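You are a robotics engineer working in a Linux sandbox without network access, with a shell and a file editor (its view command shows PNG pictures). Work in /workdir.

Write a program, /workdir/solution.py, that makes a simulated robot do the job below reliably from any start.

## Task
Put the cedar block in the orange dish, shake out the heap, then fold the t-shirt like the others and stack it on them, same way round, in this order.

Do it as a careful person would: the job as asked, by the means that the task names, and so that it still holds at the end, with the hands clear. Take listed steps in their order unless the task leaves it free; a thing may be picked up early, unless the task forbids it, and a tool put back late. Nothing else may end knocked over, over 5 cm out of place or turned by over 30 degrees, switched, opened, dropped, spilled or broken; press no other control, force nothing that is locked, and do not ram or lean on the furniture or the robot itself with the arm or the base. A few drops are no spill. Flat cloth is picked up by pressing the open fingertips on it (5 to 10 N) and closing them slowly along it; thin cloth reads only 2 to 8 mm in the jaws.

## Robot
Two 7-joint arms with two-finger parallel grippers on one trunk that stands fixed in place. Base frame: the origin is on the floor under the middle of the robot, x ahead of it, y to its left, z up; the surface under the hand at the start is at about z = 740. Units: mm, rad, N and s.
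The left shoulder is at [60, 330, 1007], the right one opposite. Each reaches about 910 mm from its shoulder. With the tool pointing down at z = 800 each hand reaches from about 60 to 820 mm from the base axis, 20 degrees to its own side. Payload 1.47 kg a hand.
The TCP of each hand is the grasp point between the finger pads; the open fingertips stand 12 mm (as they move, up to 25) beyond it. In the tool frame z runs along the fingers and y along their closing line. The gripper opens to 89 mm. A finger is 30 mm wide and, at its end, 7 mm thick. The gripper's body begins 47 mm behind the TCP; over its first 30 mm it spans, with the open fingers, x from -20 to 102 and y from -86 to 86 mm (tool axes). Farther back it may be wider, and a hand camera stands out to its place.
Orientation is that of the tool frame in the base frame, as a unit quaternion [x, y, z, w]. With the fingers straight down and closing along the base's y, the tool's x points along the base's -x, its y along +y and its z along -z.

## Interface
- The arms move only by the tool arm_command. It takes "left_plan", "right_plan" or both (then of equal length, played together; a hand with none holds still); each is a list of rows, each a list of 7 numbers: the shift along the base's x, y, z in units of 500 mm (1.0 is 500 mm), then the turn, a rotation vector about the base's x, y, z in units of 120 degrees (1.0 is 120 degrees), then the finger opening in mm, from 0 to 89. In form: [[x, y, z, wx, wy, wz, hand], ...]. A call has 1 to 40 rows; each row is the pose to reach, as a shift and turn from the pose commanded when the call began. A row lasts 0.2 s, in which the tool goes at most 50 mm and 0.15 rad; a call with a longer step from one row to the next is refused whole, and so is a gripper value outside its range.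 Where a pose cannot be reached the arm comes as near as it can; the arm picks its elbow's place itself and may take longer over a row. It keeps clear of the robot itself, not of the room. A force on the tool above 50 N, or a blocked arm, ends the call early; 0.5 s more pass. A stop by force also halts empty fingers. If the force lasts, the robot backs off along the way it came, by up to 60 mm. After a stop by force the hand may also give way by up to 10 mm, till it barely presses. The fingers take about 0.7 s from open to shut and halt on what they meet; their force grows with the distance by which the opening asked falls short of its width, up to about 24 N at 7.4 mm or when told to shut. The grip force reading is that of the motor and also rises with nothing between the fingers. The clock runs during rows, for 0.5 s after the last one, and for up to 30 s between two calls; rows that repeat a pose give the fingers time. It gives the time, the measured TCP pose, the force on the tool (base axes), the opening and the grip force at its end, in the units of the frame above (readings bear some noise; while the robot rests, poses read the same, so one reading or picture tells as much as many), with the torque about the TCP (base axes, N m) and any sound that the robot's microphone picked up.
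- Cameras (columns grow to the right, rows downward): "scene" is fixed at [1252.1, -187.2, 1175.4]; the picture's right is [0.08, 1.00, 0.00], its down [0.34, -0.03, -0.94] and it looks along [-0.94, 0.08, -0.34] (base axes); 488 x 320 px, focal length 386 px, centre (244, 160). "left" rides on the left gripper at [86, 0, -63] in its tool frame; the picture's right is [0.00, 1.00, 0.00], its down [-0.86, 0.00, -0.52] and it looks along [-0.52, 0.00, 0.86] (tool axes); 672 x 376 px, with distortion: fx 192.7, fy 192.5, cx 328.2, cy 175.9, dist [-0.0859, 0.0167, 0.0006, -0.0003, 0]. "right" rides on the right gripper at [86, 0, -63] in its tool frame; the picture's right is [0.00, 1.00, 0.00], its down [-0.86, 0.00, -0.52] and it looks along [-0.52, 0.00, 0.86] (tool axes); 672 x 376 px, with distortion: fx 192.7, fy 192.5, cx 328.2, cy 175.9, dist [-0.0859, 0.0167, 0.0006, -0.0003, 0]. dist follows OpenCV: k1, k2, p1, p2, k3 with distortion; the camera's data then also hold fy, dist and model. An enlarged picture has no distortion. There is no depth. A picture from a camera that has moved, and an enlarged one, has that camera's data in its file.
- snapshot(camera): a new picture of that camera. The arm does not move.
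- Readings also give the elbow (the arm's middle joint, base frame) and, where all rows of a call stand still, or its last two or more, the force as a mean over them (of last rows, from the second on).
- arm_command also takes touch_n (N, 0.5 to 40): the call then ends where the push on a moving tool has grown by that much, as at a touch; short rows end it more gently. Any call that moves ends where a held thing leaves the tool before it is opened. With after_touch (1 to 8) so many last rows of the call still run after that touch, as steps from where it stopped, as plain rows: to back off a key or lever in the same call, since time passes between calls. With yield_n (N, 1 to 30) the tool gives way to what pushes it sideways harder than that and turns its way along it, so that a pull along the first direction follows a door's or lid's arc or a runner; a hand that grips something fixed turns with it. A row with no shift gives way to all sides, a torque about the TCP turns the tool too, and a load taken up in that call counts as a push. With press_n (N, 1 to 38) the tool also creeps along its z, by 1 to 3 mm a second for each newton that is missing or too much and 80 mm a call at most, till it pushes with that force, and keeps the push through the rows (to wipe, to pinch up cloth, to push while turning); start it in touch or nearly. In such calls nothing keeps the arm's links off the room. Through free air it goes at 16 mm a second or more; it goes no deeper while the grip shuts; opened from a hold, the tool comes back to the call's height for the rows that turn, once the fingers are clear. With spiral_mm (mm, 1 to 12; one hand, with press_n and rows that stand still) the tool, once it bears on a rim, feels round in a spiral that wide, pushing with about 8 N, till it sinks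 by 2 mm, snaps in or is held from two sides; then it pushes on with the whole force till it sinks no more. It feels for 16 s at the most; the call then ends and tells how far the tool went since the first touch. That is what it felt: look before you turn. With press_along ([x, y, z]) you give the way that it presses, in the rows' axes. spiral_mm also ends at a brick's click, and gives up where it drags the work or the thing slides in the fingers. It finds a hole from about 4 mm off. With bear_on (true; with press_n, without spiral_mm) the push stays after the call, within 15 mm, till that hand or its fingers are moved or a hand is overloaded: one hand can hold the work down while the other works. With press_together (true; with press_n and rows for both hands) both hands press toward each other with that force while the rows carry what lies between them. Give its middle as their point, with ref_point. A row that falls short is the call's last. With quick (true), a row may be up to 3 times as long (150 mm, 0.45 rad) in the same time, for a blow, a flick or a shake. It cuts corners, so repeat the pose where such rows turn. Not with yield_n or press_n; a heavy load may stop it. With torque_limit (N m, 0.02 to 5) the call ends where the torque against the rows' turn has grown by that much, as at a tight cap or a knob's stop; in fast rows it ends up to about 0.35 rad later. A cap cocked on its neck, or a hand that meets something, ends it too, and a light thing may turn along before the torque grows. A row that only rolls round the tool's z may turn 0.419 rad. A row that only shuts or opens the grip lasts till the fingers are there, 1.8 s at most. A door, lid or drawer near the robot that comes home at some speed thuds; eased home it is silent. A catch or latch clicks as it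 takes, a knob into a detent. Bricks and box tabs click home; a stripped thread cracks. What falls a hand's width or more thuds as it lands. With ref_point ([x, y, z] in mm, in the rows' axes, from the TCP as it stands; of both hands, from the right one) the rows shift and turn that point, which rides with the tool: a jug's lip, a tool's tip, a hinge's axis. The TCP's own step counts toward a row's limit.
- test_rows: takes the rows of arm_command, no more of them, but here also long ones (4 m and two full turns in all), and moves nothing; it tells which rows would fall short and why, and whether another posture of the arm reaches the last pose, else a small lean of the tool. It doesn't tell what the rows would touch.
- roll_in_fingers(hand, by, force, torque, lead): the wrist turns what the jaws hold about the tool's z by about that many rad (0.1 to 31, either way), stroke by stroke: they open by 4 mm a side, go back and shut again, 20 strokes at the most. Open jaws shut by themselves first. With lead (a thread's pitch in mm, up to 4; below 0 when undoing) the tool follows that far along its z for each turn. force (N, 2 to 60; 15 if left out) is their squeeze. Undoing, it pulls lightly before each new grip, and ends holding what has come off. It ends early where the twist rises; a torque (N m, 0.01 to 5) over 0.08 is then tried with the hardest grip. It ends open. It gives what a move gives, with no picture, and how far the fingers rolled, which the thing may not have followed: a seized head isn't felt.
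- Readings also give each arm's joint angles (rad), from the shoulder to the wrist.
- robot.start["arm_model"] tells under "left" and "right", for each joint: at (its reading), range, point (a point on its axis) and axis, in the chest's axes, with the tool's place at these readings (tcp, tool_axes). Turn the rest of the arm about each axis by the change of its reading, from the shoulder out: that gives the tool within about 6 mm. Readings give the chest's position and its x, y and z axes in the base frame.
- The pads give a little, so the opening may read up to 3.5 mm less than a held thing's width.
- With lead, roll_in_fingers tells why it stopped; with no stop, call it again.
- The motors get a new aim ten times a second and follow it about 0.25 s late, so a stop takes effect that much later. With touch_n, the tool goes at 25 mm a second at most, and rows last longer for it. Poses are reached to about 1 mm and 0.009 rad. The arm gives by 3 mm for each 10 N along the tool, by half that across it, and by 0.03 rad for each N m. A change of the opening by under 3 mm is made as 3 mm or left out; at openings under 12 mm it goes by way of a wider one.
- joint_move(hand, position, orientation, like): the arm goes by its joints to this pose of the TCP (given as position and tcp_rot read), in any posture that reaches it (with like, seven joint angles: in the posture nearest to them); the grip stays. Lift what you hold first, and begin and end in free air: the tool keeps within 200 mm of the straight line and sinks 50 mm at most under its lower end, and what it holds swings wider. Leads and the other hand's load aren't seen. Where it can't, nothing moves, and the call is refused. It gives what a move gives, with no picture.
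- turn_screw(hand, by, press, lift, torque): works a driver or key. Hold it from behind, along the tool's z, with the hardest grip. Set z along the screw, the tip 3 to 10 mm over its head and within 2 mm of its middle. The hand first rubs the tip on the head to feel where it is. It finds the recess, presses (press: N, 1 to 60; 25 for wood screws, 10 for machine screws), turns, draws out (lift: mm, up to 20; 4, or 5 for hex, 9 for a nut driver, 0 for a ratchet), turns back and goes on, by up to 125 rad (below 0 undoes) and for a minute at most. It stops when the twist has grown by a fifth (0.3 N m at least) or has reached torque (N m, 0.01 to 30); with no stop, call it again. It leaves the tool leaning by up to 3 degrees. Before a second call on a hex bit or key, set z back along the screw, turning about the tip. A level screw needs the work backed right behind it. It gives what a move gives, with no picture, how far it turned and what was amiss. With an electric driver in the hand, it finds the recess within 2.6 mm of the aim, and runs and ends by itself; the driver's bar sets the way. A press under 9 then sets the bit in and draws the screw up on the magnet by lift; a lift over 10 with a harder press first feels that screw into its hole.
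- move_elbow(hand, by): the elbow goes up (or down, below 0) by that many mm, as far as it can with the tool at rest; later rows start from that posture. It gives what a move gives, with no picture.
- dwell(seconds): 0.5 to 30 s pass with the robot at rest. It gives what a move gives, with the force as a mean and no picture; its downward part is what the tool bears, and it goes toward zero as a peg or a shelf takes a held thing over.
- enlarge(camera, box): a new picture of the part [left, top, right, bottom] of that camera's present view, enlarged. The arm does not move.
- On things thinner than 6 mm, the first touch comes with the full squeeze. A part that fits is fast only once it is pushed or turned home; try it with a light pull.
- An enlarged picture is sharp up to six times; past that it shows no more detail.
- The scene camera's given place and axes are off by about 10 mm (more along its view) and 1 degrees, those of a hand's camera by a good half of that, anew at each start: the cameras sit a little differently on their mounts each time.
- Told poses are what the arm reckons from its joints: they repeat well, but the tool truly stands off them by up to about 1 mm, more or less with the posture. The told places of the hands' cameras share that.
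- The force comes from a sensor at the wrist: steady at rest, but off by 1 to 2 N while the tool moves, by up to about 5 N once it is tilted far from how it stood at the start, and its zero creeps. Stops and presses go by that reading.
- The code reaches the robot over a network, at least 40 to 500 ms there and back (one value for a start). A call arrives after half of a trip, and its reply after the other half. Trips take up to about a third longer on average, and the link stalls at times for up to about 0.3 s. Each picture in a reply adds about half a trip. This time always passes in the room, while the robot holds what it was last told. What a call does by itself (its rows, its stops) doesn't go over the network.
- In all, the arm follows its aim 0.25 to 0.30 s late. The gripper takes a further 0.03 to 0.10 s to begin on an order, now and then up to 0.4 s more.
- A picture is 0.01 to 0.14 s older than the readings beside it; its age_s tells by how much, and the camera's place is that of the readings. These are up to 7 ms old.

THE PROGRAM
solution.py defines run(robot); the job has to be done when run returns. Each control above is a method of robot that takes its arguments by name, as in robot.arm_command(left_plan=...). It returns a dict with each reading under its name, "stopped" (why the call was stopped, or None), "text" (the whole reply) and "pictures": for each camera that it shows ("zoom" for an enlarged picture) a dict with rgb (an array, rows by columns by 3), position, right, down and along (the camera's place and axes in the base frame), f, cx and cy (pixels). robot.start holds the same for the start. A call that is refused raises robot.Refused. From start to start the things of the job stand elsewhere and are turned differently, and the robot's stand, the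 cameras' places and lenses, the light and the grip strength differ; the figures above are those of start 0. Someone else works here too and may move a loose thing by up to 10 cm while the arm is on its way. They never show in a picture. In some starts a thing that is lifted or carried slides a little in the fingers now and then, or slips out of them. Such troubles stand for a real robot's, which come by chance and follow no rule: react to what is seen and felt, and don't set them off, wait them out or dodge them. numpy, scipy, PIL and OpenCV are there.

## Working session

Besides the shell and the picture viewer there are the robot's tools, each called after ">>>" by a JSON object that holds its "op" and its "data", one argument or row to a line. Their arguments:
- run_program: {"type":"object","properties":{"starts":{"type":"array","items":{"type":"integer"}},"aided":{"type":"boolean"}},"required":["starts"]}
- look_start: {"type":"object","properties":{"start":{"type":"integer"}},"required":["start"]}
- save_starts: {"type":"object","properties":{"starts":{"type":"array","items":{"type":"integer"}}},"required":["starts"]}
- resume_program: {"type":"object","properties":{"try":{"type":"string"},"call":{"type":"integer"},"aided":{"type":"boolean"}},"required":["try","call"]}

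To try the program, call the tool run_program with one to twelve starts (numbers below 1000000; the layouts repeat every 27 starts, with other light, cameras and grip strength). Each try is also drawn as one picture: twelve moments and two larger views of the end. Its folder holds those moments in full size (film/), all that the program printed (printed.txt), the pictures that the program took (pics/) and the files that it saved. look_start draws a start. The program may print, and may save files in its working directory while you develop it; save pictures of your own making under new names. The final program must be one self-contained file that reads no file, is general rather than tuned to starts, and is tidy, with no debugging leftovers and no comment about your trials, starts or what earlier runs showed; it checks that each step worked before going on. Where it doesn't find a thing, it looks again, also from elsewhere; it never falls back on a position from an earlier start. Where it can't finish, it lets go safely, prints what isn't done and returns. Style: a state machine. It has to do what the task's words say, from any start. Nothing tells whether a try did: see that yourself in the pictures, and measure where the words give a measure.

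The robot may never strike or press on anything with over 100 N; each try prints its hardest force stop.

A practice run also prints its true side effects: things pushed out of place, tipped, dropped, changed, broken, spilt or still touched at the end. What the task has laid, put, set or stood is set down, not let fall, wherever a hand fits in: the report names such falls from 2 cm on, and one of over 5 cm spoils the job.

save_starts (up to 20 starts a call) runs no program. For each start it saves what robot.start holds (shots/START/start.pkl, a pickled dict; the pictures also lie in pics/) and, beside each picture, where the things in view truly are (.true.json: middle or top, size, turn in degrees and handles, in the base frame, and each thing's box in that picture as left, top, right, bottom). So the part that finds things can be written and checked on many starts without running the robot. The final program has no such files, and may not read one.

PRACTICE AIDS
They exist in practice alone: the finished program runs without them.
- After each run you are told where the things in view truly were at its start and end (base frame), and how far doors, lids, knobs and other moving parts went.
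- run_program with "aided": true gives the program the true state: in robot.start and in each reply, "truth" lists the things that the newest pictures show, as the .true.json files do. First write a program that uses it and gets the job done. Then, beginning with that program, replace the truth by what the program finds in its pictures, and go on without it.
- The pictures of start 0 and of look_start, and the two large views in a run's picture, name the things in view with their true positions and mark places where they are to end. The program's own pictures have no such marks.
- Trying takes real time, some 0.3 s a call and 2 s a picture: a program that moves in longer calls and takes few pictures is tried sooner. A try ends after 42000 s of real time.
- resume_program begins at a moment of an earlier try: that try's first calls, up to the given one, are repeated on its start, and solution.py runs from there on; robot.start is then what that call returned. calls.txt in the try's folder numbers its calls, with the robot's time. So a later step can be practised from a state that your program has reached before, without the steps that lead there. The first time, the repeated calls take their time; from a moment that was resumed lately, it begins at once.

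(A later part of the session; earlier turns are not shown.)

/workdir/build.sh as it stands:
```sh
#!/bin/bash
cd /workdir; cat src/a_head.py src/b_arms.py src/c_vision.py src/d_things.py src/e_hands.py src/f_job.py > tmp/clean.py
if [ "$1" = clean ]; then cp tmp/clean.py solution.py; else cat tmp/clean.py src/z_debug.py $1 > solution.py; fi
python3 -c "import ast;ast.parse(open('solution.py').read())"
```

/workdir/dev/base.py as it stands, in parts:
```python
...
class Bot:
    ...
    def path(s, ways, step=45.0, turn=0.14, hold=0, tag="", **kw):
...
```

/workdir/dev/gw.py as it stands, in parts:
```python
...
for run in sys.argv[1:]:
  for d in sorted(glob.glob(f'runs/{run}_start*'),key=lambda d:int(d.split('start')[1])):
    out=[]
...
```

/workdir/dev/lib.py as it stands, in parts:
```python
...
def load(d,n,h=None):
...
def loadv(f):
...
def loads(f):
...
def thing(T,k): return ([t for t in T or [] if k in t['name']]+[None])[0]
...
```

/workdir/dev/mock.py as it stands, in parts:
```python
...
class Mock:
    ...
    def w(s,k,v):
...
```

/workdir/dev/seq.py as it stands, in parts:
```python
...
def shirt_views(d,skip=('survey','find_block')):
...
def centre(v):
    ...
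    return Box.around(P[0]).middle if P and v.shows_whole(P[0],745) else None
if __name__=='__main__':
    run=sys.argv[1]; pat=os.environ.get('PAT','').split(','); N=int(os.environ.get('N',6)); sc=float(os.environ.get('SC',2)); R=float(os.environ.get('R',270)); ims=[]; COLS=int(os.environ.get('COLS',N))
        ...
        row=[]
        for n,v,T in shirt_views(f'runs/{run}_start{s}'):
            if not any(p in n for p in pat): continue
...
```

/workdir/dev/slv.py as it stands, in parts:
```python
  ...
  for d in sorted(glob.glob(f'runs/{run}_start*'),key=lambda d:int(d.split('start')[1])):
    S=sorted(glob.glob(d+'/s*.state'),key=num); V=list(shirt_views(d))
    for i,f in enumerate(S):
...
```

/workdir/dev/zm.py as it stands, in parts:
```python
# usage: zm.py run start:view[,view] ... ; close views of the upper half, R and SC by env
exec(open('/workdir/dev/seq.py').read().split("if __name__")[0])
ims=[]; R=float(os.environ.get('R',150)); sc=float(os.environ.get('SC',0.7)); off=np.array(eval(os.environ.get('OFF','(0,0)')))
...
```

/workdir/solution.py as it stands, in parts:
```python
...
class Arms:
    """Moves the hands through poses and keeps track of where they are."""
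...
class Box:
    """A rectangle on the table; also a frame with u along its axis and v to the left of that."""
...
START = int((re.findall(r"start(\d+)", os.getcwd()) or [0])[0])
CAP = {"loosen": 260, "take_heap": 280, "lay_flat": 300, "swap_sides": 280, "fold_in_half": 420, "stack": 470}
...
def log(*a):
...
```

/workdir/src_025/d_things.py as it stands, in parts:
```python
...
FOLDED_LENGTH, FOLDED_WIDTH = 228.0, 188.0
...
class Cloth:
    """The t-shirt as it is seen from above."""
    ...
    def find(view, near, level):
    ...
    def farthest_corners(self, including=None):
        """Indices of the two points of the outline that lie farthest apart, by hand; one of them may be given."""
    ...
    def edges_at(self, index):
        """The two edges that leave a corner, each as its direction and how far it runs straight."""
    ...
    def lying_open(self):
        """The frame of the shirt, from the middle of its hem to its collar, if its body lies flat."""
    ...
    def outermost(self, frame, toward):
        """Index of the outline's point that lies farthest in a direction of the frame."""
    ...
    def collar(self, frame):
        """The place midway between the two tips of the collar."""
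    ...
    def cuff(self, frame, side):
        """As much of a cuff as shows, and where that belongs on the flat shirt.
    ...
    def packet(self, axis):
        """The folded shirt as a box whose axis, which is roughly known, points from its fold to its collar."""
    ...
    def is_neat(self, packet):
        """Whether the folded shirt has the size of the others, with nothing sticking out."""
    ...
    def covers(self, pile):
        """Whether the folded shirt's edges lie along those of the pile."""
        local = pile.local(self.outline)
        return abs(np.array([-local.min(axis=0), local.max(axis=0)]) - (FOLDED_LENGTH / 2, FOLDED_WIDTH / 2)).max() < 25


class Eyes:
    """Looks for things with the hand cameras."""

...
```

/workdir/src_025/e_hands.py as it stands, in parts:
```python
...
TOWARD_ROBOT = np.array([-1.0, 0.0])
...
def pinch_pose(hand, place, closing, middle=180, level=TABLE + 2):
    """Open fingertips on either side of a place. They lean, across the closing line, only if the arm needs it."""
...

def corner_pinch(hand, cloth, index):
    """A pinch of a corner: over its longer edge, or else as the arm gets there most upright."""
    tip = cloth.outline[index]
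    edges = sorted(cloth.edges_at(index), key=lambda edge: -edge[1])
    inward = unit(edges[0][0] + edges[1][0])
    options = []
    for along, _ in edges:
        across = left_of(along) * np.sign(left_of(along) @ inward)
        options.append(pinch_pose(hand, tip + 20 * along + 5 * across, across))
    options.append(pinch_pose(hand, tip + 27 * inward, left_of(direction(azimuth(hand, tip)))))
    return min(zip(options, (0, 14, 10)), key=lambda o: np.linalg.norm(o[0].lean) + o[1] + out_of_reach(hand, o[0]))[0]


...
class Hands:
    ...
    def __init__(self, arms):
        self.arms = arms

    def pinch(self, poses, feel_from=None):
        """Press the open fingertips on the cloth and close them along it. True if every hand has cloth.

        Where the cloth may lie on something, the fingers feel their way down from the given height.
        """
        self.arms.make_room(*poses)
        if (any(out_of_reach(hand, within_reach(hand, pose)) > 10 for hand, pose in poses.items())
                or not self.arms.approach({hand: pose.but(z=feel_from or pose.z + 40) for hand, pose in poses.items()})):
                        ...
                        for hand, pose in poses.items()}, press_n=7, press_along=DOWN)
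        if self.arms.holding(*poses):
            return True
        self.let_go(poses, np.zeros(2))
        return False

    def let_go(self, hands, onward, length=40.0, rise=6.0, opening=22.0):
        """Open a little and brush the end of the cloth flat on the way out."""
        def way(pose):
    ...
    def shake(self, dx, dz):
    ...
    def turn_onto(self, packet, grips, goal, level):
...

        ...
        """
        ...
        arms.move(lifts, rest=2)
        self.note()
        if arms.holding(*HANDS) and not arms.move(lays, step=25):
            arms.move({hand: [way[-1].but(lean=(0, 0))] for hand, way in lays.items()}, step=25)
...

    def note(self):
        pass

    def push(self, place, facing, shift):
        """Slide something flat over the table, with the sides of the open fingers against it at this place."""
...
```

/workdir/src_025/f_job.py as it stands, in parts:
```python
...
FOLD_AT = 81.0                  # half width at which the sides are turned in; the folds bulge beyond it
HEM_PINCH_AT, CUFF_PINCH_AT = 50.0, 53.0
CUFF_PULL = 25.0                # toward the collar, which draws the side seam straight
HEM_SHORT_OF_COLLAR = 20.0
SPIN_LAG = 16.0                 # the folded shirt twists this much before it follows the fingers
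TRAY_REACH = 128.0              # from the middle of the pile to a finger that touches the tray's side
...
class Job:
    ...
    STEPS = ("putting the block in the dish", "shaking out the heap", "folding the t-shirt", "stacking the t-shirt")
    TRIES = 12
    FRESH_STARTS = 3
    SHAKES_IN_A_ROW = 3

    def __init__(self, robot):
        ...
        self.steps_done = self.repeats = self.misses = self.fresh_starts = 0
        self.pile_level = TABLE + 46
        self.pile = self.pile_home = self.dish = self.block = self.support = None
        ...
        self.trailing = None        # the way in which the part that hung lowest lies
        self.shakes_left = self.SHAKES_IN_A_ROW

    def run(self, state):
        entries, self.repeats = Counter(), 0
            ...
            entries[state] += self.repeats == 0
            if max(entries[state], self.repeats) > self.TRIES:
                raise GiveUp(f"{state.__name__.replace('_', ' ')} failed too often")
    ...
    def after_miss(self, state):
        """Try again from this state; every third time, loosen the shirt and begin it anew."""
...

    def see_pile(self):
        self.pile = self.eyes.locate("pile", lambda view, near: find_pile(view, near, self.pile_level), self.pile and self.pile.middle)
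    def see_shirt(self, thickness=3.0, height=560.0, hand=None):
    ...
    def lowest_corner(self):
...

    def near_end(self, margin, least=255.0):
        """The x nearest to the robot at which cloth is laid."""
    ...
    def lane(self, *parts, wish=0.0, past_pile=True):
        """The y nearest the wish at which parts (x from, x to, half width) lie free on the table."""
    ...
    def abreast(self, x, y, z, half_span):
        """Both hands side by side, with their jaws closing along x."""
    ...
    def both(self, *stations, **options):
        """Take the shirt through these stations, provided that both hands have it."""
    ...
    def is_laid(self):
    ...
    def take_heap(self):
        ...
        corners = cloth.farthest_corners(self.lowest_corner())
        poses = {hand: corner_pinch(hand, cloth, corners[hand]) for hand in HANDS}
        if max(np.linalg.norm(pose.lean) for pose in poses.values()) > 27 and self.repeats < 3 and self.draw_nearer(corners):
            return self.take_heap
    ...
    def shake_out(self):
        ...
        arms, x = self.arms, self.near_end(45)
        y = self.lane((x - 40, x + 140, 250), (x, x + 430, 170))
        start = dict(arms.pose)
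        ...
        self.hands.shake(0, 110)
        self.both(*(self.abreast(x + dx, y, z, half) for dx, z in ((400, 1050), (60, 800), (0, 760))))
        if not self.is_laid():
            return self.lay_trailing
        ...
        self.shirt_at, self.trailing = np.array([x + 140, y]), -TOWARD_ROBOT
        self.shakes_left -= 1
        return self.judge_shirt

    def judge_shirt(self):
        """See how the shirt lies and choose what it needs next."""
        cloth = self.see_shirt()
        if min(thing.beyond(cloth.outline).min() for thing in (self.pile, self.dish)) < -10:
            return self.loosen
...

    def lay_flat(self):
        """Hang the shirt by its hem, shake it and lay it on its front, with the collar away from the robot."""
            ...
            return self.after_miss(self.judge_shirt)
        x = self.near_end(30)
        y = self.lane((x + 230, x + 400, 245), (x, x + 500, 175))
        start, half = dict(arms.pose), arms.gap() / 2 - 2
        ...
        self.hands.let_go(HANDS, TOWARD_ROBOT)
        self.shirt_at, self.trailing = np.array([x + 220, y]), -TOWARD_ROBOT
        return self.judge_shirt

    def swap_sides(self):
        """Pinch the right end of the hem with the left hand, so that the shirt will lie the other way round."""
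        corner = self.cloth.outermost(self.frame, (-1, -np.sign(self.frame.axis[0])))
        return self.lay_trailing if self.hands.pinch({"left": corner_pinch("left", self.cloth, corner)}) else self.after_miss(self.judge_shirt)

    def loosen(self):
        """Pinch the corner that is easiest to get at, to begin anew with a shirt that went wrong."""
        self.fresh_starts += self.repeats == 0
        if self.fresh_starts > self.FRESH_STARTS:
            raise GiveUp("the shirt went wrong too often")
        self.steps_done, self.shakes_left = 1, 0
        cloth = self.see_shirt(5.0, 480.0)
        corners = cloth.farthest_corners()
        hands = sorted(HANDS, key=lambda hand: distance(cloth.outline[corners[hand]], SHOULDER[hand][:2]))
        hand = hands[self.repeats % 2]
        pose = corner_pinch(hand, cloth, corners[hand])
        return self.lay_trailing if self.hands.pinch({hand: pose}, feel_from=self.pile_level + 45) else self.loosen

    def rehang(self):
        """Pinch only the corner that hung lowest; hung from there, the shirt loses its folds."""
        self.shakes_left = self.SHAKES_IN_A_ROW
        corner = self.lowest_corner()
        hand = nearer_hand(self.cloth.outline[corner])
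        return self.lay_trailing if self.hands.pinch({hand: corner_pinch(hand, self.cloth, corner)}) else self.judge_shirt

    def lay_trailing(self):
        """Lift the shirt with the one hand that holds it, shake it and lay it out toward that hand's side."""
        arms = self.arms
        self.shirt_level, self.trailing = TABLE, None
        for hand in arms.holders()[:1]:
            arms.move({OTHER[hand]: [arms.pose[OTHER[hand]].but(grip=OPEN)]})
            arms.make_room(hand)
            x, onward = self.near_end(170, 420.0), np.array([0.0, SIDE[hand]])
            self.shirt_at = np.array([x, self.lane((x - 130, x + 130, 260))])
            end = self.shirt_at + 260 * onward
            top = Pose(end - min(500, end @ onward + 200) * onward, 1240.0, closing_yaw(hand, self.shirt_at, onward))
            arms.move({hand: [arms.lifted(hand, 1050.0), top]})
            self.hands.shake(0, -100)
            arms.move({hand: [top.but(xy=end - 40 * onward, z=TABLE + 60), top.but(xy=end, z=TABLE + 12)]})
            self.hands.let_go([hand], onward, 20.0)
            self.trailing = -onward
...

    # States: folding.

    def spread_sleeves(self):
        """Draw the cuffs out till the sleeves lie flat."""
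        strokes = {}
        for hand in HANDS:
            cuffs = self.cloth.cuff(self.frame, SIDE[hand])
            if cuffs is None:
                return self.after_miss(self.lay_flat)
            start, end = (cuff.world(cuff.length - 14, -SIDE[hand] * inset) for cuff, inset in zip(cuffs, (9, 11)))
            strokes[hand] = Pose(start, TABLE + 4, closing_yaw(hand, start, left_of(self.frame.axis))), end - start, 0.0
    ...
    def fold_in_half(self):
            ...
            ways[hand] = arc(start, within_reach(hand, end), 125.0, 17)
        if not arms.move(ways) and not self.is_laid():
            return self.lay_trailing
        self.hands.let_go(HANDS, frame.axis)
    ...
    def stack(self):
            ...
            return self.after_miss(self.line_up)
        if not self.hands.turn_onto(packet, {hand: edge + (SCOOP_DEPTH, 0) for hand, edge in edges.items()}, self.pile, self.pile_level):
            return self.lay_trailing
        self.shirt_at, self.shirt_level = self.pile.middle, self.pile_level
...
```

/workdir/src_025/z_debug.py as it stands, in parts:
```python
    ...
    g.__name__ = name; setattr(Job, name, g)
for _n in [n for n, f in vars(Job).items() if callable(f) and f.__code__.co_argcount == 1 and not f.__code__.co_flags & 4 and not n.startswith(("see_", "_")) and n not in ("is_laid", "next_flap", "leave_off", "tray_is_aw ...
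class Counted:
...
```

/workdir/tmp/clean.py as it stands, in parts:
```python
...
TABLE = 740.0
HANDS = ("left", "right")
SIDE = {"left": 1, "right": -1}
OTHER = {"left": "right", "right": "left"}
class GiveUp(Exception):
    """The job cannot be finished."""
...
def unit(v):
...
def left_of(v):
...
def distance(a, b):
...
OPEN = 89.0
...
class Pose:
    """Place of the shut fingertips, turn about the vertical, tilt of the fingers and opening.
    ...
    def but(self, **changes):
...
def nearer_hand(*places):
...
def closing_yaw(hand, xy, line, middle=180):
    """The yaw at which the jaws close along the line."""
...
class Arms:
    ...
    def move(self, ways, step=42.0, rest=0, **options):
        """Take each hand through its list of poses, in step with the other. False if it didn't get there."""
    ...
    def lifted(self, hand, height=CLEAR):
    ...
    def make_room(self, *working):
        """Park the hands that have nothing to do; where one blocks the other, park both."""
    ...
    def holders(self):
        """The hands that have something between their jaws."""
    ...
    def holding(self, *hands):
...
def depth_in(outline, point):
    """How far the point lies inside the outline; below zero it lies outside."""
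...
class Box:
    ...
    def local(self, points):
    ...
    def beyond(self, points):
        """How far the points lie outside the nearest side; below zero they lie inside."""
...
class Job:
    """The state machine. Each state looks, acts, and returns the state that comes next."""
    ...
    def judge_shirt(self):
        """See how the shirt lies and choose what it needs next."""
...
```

```bash
cd /workdir && python3 - <<'EOF'
import re
def sub(path, old, new):
    s=open(path).read(); assert s.count(old)==1,(path,old,s.count(old)); open(path,'w').write(s.replace(old,new))
J='src/f_job.py'; H='src/e_hands.py'; D='src/d_things.py'
sub(J,'HEM_PINCH_AT, CUFF_PINCH_AT = 50.0, 53.0\nCUFF_PULL = 25.0 ','HEM_PINCH_AT, CUFF_PINCH_AT = 70.0, 42.0\nCUFF_PULL = 17.0 ')
sub(J,'''    TRIES = 12
    FRESH_STARTS = 3
    SHAKES_IN_A_ROW = 3
''','''    MOST_ENTRIES, MOST_REPEATS = 36, 9     # of one state
    FRESH_STARTS = 5
    SHAKES_IN_A_ROW, LAYS_IN_A_ROW = 3, 2
''')
sub(J,'''        self.shakes_left = self.SHAKES_IN_A_ROW

    def run(''','''        self.shakes_left, self.lays_left = self.SHAKES_IN_A_ROW, self.LAYS_IN_A_ROW

    def run(''')
sub(J,'if max(entries[state], self.repeats) > self.TRIES:','if entries[state] > self.MOST_ENTRIES or self.repeats > self.MOST_REPEATS:')
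sub(J,'''    def see_pile(self):''','''    def hanging_in_folds(self):
        """Lay out a shirt that hangs in folds from one hand, and then hang it by another corner."""
        self.shakes_left = 0
        return self.lay_trailing

    def see_pile(self):''')
sub(J,'''        poses = {hand: corner_pinch(hand, cloth, corners[hand]) for hand in HANDS}
        if max(''','''        poses = {hand: corner_pinch(hand, cloth, corners[hand], 12.0 * self.hands.empty_pinches) for hand in HANDS}
        if max(''')
sub(J,'self.lane((x - 40, x + 140, 250), (x, x + 430, 170))','self.lane((x - 40, x + 140, 285), (x, x + 430, 170))')
sub(J,'''        self.both(*(self.abreast(x + dx, y, z, half) for dx, z in ((400, 1050), (60, 800), (0, 760))))
''','''        stations = ((400, 1050, 0), (60, 800, 6), (0, 760, 12))
        self.both(*(self.abreast(x + dx, y, z, half - slack) for dx, z, slack in stations))
''')
sub(J,'''        self.shakes_left -= 1
''','''        self.shakes_left, self.lays_left = self.shakes_left - 1, self.LAYS_IN_A_ROW
''')
s=open(J).read(); a=s.index('        cloth = self.see_shirt()\n        if min(thing.beyond'); b=s.index('    def lay_flat(self)')
open(J,'w').write(s[:a]+'''        cloth, self.steps_done = self.see_shirt(), 1
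        if min(thing.beyond(cloth.outline).min() for thing in (self.pile, self.dish)) < -10:
            return self.loosen
        self.frame = flat = cloth.lying_open()
        face_up = cloth.daisy is not None
        if flat and not face_up and flat.axis[0] > 0.95:
            self.steps_done = 2
            return self.spread_sleeves
        hem = self.frame = cloth.hem() or flat
        if hem and abs(hem.axis[0]) > 0.7:
            # Hung by its hem and laid toward the robot, it lands on its front only if it lies one way round.
            if (flat or face_up) and face_up == (hem.axis[0] > 0):
                return self.swap_sides
            if self.lays_left > 0:
                return self.lay_flat
        return self.take_heap if self.shakes_left > 0 or self.trailing is None else self.rehang

'''+s[b:])
sub(J,'''        x = self.near_end(30)
''','''        self.shakes_left, self.lays_left = self.SHAKES_IN_A_ROW, self.lays_left - 1
        x = self.near_end(30)
''')
sub(J,'self.shirt_at, self.trailing = np.array([x + 220, y]), -TOWARD_ROBOT','self.shirt_at, self.trailing = np.array([x + 220, y]), None')
s=open(J).read(); a=s.index('    def swap_sides(self)'); b=s.index('    # States: folding.')
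open(J,'w').write(s[:a]+'''    def swap_sides(self):
        """Pinch the right end of the hem with the left hand, so that the shirt will lie the other way round."""
        return self.hang_by("left", self.cloth.outermost(self.frame, (-1, -np.sign(self.frame.axis[0]))))

    def rehang(self):
        """Pinch only the corner that hung lowest; hung from there, the shirt loses its folds."""
        corner = self.lowest_corner()
        return self.hang_by(nearer_hand(self.cloth.outline[corner]), corner)

    def loosen(self):
        """Pinch the shirt well inside a corner, to begin anew after it went wrong."""
        self.fresh_starts += self.repeats == 0
        if self.fresh_starts > self.FRESH_STARTS:
            raise GiveUp("the shirt went wrong too often")
        self.steps_done = 1
        cloth = self.see_shirt(5.0, 480.0)
        corners = sorted(cloth.farthest_corners().values(), key=lambda index: distance(cloth.outline[index], (420.0, 0.0)))
        tip = cloth.outline[corners[self.repeats % 2]]
        inward, hand = unit(cloth.middle - tip), nearer_hand(tip)
        pose = pinch_pose(hand, tip + (55 + 10 * self.repeats) * inward, left_of(inward))
        return self.hanging_in_folds() if self.hands.pinch({hand: pose}, feel_from=self.pile_level + 45) else self.loosen

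    def lay_trailing(self):
        """Lift the shirt with the one hand that holds it, shake it and lay it out toward that hand's side."""
        arms = self.arms
        self.shirt_level, self.trailing = TABLE, None
        for hand in arms.holders()[:1]:
            arms.move({OTHER[hand]: [arms.pose[OTHER[hand]].but(grip=OPEN)]})
            arms.make_room(hand)
            x, onward = self.near_end(170, 420.0), np.array([0.0, SIDE[hand]])
            middle = np.array([x, self.lane((x - 130, x + 130, 320))])
            end = middle + 255 * onward
            top = Pose(end - min(500, end @ onward + 290) * onward, 1240.0, closing_yaw(hand, middle, onward))
            arms.move({hand: [arms.lifted(hand, 1050.0), top]})
            self.hands.shake(0, -100)
            if arms.holding(hand):
                arms.move({hand: [top.but(xy=end - 40 * onward, z=TABLE + 60), top.but(xy=end, z=TABLE + 12)]})
                self.hands.let_go([hand], onward, 20.0)
                self.shirt_at, self.trailing = middle, -onward
        return self.judge_shirt

'''+s[b:])
sub(J,'''    def near_end(self''','''    def hang_by(self, hand, corner):
        """Pinch one corner, to lay the shirt out from there."""
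        if not self.hands.pinch({hand: corner_pinch(hand, self.cloth, corner, 12.0 * self.hands.empty_pinches)}):
            return self.after_miss(self.judge_shirt)
        self.shakes_left = self.SHAKES_IN_A_ROW
        return self.lay_trailing

    def near_end(self''')
sub(J,'''        strokes = {}
        for hand in HANDS:
            cuffs = self.cloth.cuff(self.frame, SIDE[hand])
            if cuffs is None:
                return self.after_miss(self.lay_flat)
''','''        strokes = {}
        for hand in HANDS:
            cuffs = self.cloth.cuff(self.frame, SIDE[hand])
            if cuffs is None or self.repeats == 3 and cuffs[0].length < TUCKED_CUFF and self.lays_left > 0:
                return self.after_miss(self.lay_flat)
''')
sub(J,'HEM_SHORT_OF_COLLAR = 20.0\n','TUCKED_CUFF = 55.0              # where less of a cuff shows, part of it lies under the sleeve\nHEM_SHORT_OF_COLLAR = 20.0\n')
sub(J,'''        if not arms.move(ways) and not self.is_laid():
            return self.lay_trailing''','''        if not arms.move(ways) and not self.is_laid():
            return self.hanging_in_folds()''')
sub(J,'''self.pile, self.pile_level):
            return self.lay_trailing''','''self.pile, self.pile_level):
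            return self.hanging_in_folds()''')
sub(H,'''def corner_pinch(hand, cloth, index):''','''def corner_pinch(hand, cloth, index, deeper=0.0):''')
sub(H,'''    tip = cloth.outline[index]
    edges = sorted(cloth.edges_at(index), key=lambda edge: -edge[1])
    inward = unit(edges[0][0] + edges[1][0])
    options = []
''','''    edges = sorted(cloth.edges_at(index), key=lambda edge: -edge[1])
    inward = unit(edges[0][0] + edges[1][0] + 0.2 * unit(cloth.middle - cloth.outline[index]))
    tip, options = cloth.outline[index] + min(deeper, 30.0) * inward, []
''')
sub(H,'''        self.arms = arms

    def pinch''','''        self.arms = arms
        self.empty_pinches = 0      # in a row

    def pinch''')
sub(H,'''        if self.arms.holding(*poses):
            return True
        self.let_go(poses, np.zeros(2))
        return False
''','''        if self.arms.holding(*poses):
            self.empty_pinches = 0
            return True
        self.empty_pinches += 1
        self.let_go(poses, np.zeros(2))
        return False
''')
sub('src/z_debug.py','"tray_is_away", "lowest_corner")','"tray_is_away", "lowest_corner", "hanging_in_folds")')
EOF
cat > dev/cov.py <<'EOF'
exec(open('/workdir/dev/seq.py').read().split("if __name__")[0])
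num=lambda f:int(os.path.basename(f)[1:].split('_')[0])
for run in sys.argv[1:]:
  for d in sorted(glob.glob(f'runs/{run}_start*'),key=lambda d:int(d.split('start')[1])):
    S=sorted(glob.glob(d+'/s*_check_stack.state')+glob.glob(d+'/s*_tidy*.state'),key=num)
    for f in S[:1]:
        st=loads(f); V=[x for x in shirt_views(d) if num(x[0])>num(f)]
        c=V and Cloth.find(V[0][1],st['pile'].middle,st['pile_level']+12)
        if not c: continue
        e=replace(st['pile'],length=FOLDED_LENGTH,width=FOLDED_WIDTH); p=c.packet(e.axis)
        print(run,d.split('start')[1],'beyond',round(e.beyond(c.outline).max()),'inner',[round(depth_in(c.outline,k)) for k in e.corners(-25)],'size',round(p.length),round(p.width),'out',round(p.beyond(c.outline).max()),'collar v',round(e.local(c.collar(p))[1]),'neat',c.is_neat(p),'covers',c.covers(st['pile']))
EOF
python3 dev/cov.py 023 024 025
```

```text
023 84 beyond 24 inner [7, -1, 31, 31] size 232 212 out 9 collar v 18 neat True covers True
023 90 beyond 19 inner [-5, -8, 34, 32] size 229 205 out 8 collar v 36 neat True covers True
023 94 beyond 16 inner [2, -6, 27, 34] size 220 202 out 3 collar v 0 neat True covers True
023 95 beyond 23 inner [-4, -6, 40, 29] size 221 219 out 10 collar v -2 neat False covers True
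023 96 beyond 22 inner [2, 4, 28, 30] size 222 212 out 6 collar v -2 neat True covers True
023 100 beyond 13 inner [3, 10, 27, 31] size 228 206 out 3 collar v 0 neat True covers True
023 103 beyond 20 inner [-1, -7, 31, 31] size 224 221 out 5 collar v 21 neat False covers True
023 105 beyond 28 inner [-4, 3, 29, 32] size 223 208 out 11 collar v 7 neat True covers False
024 110 beyond 21 inner [2, 1, 27, 31] size 227 205 out 6 collar v 12 neat True covers True
024 112 beyond 14 inner [4, 18, 28, 27] size 241 197 out 6 collar v -7 neat True covers True
024 114 beyond 15 inner [31, 32, -4, -6] size 214 196 out 8 collar v 2 neat True covers False
024 116 beyond 8 inner [20, 2, 27, 15] size 224 199 out 6 collar v 21 neat True covers True
024 118 beyond 14 inner [12, 11, 22, 18] size 227 208 out 3 collar v 7 neat True covers True
024 119 beyond 36 inner [17, 11, 11, 14] size 219 204 out 13 collar v 7 neat True covers False
024 120 beyond 9 inner [17, 14, 16, 14] size 230 189 out 7 collar v 3 neat True covers True
024 124 beyond 43 inner [19, 38, 10, -1] size 234 210 out 13 collar v -17 neat True covers False
024 128 beyond 19 inner [13, 16, 9, 19] size 218 213 out 8 collar v -14 neat True covers True
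024 129 beyond 25 inner [5, -10, 15, 30] size 228 195 out 6 collar v 12 neat True covers False
024 131 beyond 14 inner [12, 5, 26, 18] size 222 194 out 13 collar v -8 neat True covers True
024 134 beyond 10 inner [11, 9, 24, 23] size 225 194 out 8 collar v -1 neat True covers True
025 136 beyond 15 inner [11, 6, 18, 17] size 228 188 out 11 collar v 16 neat True covers True
025 137 beyond 7 inner [9, 9, 20, 16] size 220 195 out 5 collar v -5 neat True covers True
025 138 beyond 18 inner [14, 6, 24, 23] size 234 204 out 8 collar v 15 neat True covers True
025 140 beyond 13 inner [13, 6, 21, 16] size 217 193 out 8 collar v 10 neat True covers True
025 143 beyond 22 inner [18, -12, -32, 15] size 213 179 out 11 collar v 58 neat True covers True
025 144 beyond 20 inner [12, 16, 33, 18] size 233 207 out 14 collar v -19 neat True covers True
025 145 beyond 7 inner [18, 2, 19, 22] size 226 187 out 7 collar v 6 neat True covers True
025 146 beyond 21 inner [10, 11, 20, 15] size 220 209 out 5 collar v -9 neat True covers True
```

```bash
cd /workdir && python3 - <<'EOF'
def sub(path, old, new):
    s=open(path).read(); assert s.count(old)==1,(path,old,s.count(old)); open(path,'w').write(s.replace(old,new))
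D='src/d_things.py'
sub(D,'''        local = pile.local(self.outline)
        return abs(np.array([-local.min(axis=0), local.max(axis=0)]) - (FOLDED_LENGTH / 2, FOLDED_WIDTH / 2)).max() < 25
''','''        local = pile.local(self.outline)
        ends = [local[:, 0].max(), *(self.ends(pile, v)[0] for v in (-45, 45))]
        sides = [self.sides(pile, u) for u in (-65, 0, 50)]
        return (abs(np.abs(ends) - FOLDED_LENGTH / 2).max() < 24 and abs(np.abs(sides) - FOLDED_WIDTH / 2).max() < 24
                and replace(pile, length=FOLDED_LENGTH, width=FOLDED_WIDTH).beyond(self.outline).max() < 25)
''')
EOF
python3 dev/cov.py 023 024 025 | awk '{print $1,$2,$4,$NF}' | tr '\n' ';'; sed -n 80,140p dev/mock.py
```

```text
023 84 24 True;023 90 19 True;023 94 16 True;023 95 23 True;023 96 22 True;023 100 13 True;023 103 20 True;023 105 28 False;024 110 21 True;024 112 14 True;024 114 15 False;024 116 8 True;024 118 14 True;024 119 36 False;024 120 9 True;024 124 43 False;024 128 19 True;024 129 25 False;024 131 14 True;024 134 10 True;025 136 15 True;025 137 7 True;025 138 18 True;025 140 13 True;025 143 22 False;025 144 20 True;025 145 7 True;025 146 21 True;                k=n if n in C else 0
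                p,TT=pickle.load(open(f'runs/016_start{k}/heap.pkl','rb')); v=View('left',p); v.remount(C[k]['left'])
                c=lambda TT:np.array(thing(TT,'pink').get('centre') or thing(TT,'pink').get('top'))[:2]
                sh=c(T)-c(truth(k)); v.place=v.place+np.r_[sh,0]; top=v.overhead(c(T),460,742,1.5); o=top.patches(top.shirt,8000,gap=8)[0]
                if L=='take_heap':
                    mv=job.shirt_at-Cloth(top,o).middle; mv=mv+40*unit(mv); o=o+mv; top.origin=top.origin+mv; m.warn['drag']=mv.round().tolist()
                th=Cloth(top,o)
            elif m.state=='judge_shirt' and L=='shake_out': th=synth(Box(job.shirt_at+(150,0),direction(175)),[(0,0),HEM_CORNER,(200,170),(280,245),(300,0)],face)
            elif m.state=='judge_shirt': m.warn['lane']=job.shirt_at[1]; th=synth(Box(job.shirt_at-(220,0),direction(2)),[(0,0),HEM_CORNER,ARMPIT,(258,188),(345,200),(345,165),SHOULDER_POINT,COLLAR_TIP,NAPE])
            elif m.state=='spread_sleeves': th=synth(job.frame,FULL)
            elif m.state=='fold_sides':
                S['n']+=1; th=synth2(job.frame,*[(FULL,HALF1),(FULL,HALF2),(HALF1,HALF2),(HALF2,HALF2)][min(S['n']-1,3)])
            elif m.state in('line_up','loosen'): th=synth(Box(job.shirt_at,job.frame.axis if job.frame.axis[0]>0 else direction(172)),PACK)
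            elif m.state=='check_stack': th=synth(Box(job.pile.world(*[(15,0),(0,14),(-16,0),(0,0)][min(job.repeats,3)]),job.pile.axis),PACK,True)
            else: th=synth(Box(job.shirt_at,job.pile.axis),PACK,True)
        at=th[0].middle if isinstance(th,tuple) else th.middle
        looking=hand or nearer_hand(at); job.arms.make_room(looking); job.arms.approach({looking:job.eyes.vantage(looking,at,height,180)})
        return th
    job.eyes.locate=locate
    st=job.survey; seq=[]
    while st and len(seq)<40:
        S['last']=m.state; m.state=st.__name__; seq.append(m.state); nx=st(); job.repeats=job.repeats+1 if nx==st else 0; st=nx
        if m.state=='stack': m.warn['at']=(job.frame.middle.round().tolist(),job.pile.middle.round().tolist(),round(job.pile.middle[1]-pile.middle[1]))
    job.leave_off()
    print(n,len(seq),m.calls,str(m.warn).replace('np.float64','').replace("'",""))
    return m,seq
if __name__=='__main__':
    for n in ([int(a) for a in sys.argv[1:]] or range(27)):
        try:
            m,seq=go(n%27)
        except Exception as e:
            import traceback; print(n,traceback.format_exc()[-700:])
    print(seq,{k:round(v) for k,v in m.t.items()})
```

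```bash
cd /workdir && cat > dev/jd.py <<'EOF'
# what judge_shirt decides on saved views
exec(open('/workdir/dev/seq.py').read().split("if __name__")[0])
num=lambda f:int(os.path.basename(f)[1:].split('_')[0])
run=sys.argv[1]
for s in sys.argv[2:]:
    d=f'runs/{run}_start{s}'; out=[]
    for n,v,T in shirt_views(d):
        if 'judge' not in n or centre(v) is None: continue
        st=loads([f for f in sorted(glob.glob(d+'/s*.state'),key=num) if num(f)<num(n)][-1])
        job=Job.__new__(Job); vars(job).update(st); job.shakes_left=job.lays_left=1
        c=job.cloth=Cloth.find(v,centre(v),743)
        if c is None: continue
        job.see_shirt=lambda *a,**k:c
        out.append(n.split('_')[0]+':'+job.judge_shirt().__name__)
    print(s,*out)
EOF
python3 dev/jd.py 025 135 137 139 140 141 142 143; python3 dev/mock.py 0 1 4 8 10 11 | cut -c1-330
```

```text
135 v25:lay_flat v28:spread_sleeves v53:take_heap v57:take_heap v62:lay_flat v66:take_heap v71:take_heap v76:lay_flat v80:lay_flat v84:take_heap v88:take_heap v93:take_heap
137 v27:lay_flat v30:spread_sleeves v57:take_heap v61:take_heap v66:take_heap v71:lay_flat v75:take_heap v80:take_heap v84:take_heap v89:take_heap v94:lay_flat v97:lay_flat
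139 v28:take_heap v33:take_heap v38:lay_flat v42:take_heap v47:take_heap v51:take_heap v56:take_heap v61:take_heap v66:take_heap v70:take_heap v75:take_heap v80:lay_flat
140 v25:lay_flat v29:take_heap v40:take_heap v44:take_heap v49:lay_flat v52:spread_sleeves
141 v25:lay_flat v28:spread_sleeves v46:take_heap v51:take_heap v56:take_heap v60:take_heap v64:take_heap v69:take_heap v74:lay_flat v78:take_heap v83:take_heap v87:take_heap
142 v25:lay_flat v28:spread_sleeves v51:take_heap v57:take_heap v62:take_heap v67:take_heap v71:take_heap v76:take_heap v81:take_heap v84:take_heap v89:take_heap v93:take_heap
143 v25:lay_flat v28:spread_sleeves v51:take_heap v55:take_heap v60:take_heap v65:lay_flat v68:spread_sleeves
0 22 124 {survey:J7r: 171, lane: (0.0), at: ([354.0, -1.0], [354.0, -265.0], 226)}
1 21 116 {lane: (65.0), stack:J7l: 174, at: ([350.0, -0.0], [404.0, -336.0], 0)}
4 23 130 {drag: [-135.0, -37.0], lane: (45.0), at: ([449.0, -1.0], [499.0, -265.0], 69)}
8 22 120 {lane: (-60.0), at: ([399.0, -1.0], [450.0, -265.0], 361)}
10 22 120 {lane: (-50.0), at: ([354.0, -1.0], [401.0, -265.0], 352)}
11 22 121 {drag: [-94.0, -58.0], lane: (115.0), at: ([395.0, -0.0], [450.0, -279.0], 0)}
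['survey', 'find_block', 'move_block', 'find_block', 'take_heap', 'take_heap', 'shake_out', 'judge_shirt', 'lay_flat', 'judge_shirt', 'spread_sleeves', 'spread_sleeves', 'fold_sides', 'fold_sides', 'fold_sides', 'fold_sides', 'fold_sides', 'fold_in_half', 'line_up', 'line_up', 'stack', 'check_stack'] {'survey': 27, 'find_block':
```

```bash
cd /workdir && python3 - <<'EOF'
H='src/e_hands.py'; s=open(H).read()
s=s.replace("        self.note()\n","").replace("    def note(self):\n        pass\n\n",""); open(H,'w').write(s)
EOF
grep -n "note" src/[a-f]*.py; cp -r src src_026; cat > dev/v8.py <<'EOF'
CAP.clear(); CAP.update({"loosen": 760, "take_heap": 800, "lay_flat": 820, "swap_sides": 760, "rehang": 760, "spread_sleeves": 700, "fold_in_half": 800, "stack": 860})
def once(state, instead, when=lambda following: True, before=None):
    f = getattr(Job, state)
    def g(self):
        following = f(self)
        if not STATE.get(state + instead) and when(following and following.__name__):
            STATE[state + instead] = True; log("  TEST", instead, "; verdict was", following and following.__name__)
            if before: before()
            return getattr(self, instead)
        return following
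    g.__name__ = state; setattr(Job, state, g)
if START in (147, 148, 149): once("check_stack", "loosen", before=lambda: CAP.update(spread_sleeves=0))
if START in (150, 151): once("line_up", "loosen")
if START in (152, 153): once("judge_shirt", "swap_sides", lambda n: n == "spread_sleeves")
if START in (157, 158): once("judge_shirt", "loosen")
if START in (147, 150): once("spread_sleeves", "lay_flat")
FAULT = {154: ("lay_flat", 3, 3, "right"), 155: ("fold_in_half", 17, 9, "left"), 156: ("stack", 4, 2, "right")}.get(START)
_move = Arms.move
def _faulty(self, ways, *a, **k):
    if FAULT and not STATE.get("faulted") and STATE["name"] == FAULT[0] and "press_n" not in k and self.holding(*ways):
        n, keep, hand = len(next(iter(ways.values()))), FAULT[2], FAULT[3]
        if n == FAULT[1] and len(ways) == 2 and all(w[-1].grip == 0 for w in ways.values()) and max(w[-1].z for w in ways.values()) > TABLE + 24:
            STATE["faulted"] = True; log("  TEST DROP", hand)
            _move(self, {h: w[:keep] for h, w in ways.items()}, *a, **k)
            _move(self, {hand: [self.pose[hand].but(grip=40.0)]}, rest=3)
            _move(self, {hand: [self.pose[hand].but(grip=0.0)]})
            return False
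    return _move(self, ways, *a, **k)
Arms.move = _faulty
EOF
./build.sh dev/v8.py; python3 -m pyflakes solution.py 2>&1 | head; cat > dev/mrec.py <<'EOF'
# run the recovery states once against the mock arms
exec(open('/workdir/dev/mock.py').read().split("if __name__")[0])
num=lambda f:int(os.path.basename(f)[1:].split('_')[0])
for s,view,state in ((136,'v52','loosen'),(143,'v51','loosen'),(140,'v29','take_heap'),(140,'v40','rehang'),(141,'v28','swap_sides'),(139,'v38','lay_flat'),(137,'v57','rehang'),(135,'v93','loosen')):
    d=f'runs/025_start{s}'; f=glob.glob(f'{d}/{view}_*.pkl')[0]; v,T=loadv(f)
    sf=[g for g in sorted(glob.glob(d+'/s*.state'),key=num) if num(g)<num(f)][-1]; st=loads(sf)
    m=Mock(s%27); job=Job(m); m.job=job; vars(job).update(st); job.eyes.table=Box(**pickle.load(open(sf,'rb'))[3]); job.repeats=0
    c=job.cloth=Cloth.find(v,job.shirt_at,job.shirt_level+4); job.see_shirt=lambda *a,**k:c
    job.frame=c.hem() or c.lying_open(); nx=getattr(job,state); seq=[]
    while nx.__name__!='judge_shirt' and len(seq)<4:
        m.state=nx.__name__; seq.append(m.state); nx=nx(); seq.append(str({h:np.round(p.xy).tolist() for h,p in job.arms.pose.items() if p.z<900}))
    print(s,view,seq,m.warn)
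EOF
python3 dev/mrec.py
```

```text
src/b_arms.py:109:    def _note(self, reply, grips):
src/b_arms.py:128:            self._note(reply, {hand: r[-1].grip for hand, r in rows.items()})
src/b_arms.py:197:        self._note(reply, {})
python3.13: No module named pyflakes
136 v52 ['loosen', "{'right': [437.0, -264.0]}", 'lay_trailing', "{'right': [420.0, -143.0]}"] {}
143 v51 ['loosen', "{'left': [484.0, 54.0]}", 'lay_trailing', "{'left': [446.0, 168.0]}"] {}
140 v29 ['take_heap', "{'left': [430.0, 201.0], 'right': [408.0, -234.0]}", 'shake_out', "{'left': [227.0, 333.0], 'right': [227.0, -233.0]}"] {}
140 v40 ['rehang', "{'left': [374.0, 180.0]}", 'lay_trailing', "{'left': [420.0, 368.0]}"] {}
141 v28 ['swap_sides', "{'left': [278.0, -143.0]}", 'lay_trailing', "{'left': [420.0, 328.0]}"] {'swap_sides:J7r': 170}
139 v38 ['lay_flat', "{'left': [337.0, 178.0], 'right': [337.0, -98.0]}"] {}
137 v57 ['rehang', "{'left': [514.0, 102.0]}", 'lay_trailing', "{'left': [445.0, 413.0]}"] {}
135 v93 ['loosen', "{'left': [306.0, 133.0]}", 'lay_trailing', "{'left': [420.0, 263.0]}"] {'loosen:J7r': 171}
```

```bash
cd /workdir && ls runs | sed 's/_start.*//' | uniq | tail -3 && tail -32 solution.py | head -12 && diff <(cat src/[a-f]*.py src/z_debug.py dev/v8.py) solution.py && echo "solution.py is the v8 build"
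```

```text
023
024
025
    if "setup" in globals(): setup()
    if "resume" in globals(): return resume(Job(Counted(robot)))
    _run0(Counted(robot))
CAP.clear(); CAP.update({"loosen": 760, "take_heap": 800, "lay_flat": 820, "swap_sides": 760, "rehang": 760, "spread_sleeves": 700, "fold_in_half": 800, "stack": 860})
def once(state, instead, when=lambda following: True, before=None):
    f = getattr(Job, state)
    def g(self):
        following = f(self)
        if not STATE.get(state + instead) and when(following and following.__name__):
            STATE[state + instead] = True; log("  TEST", instead, "; verdict was", following and following.__name__)
            if before: before()
            return getattr(self, instead)
solution.py is the v8 build
```

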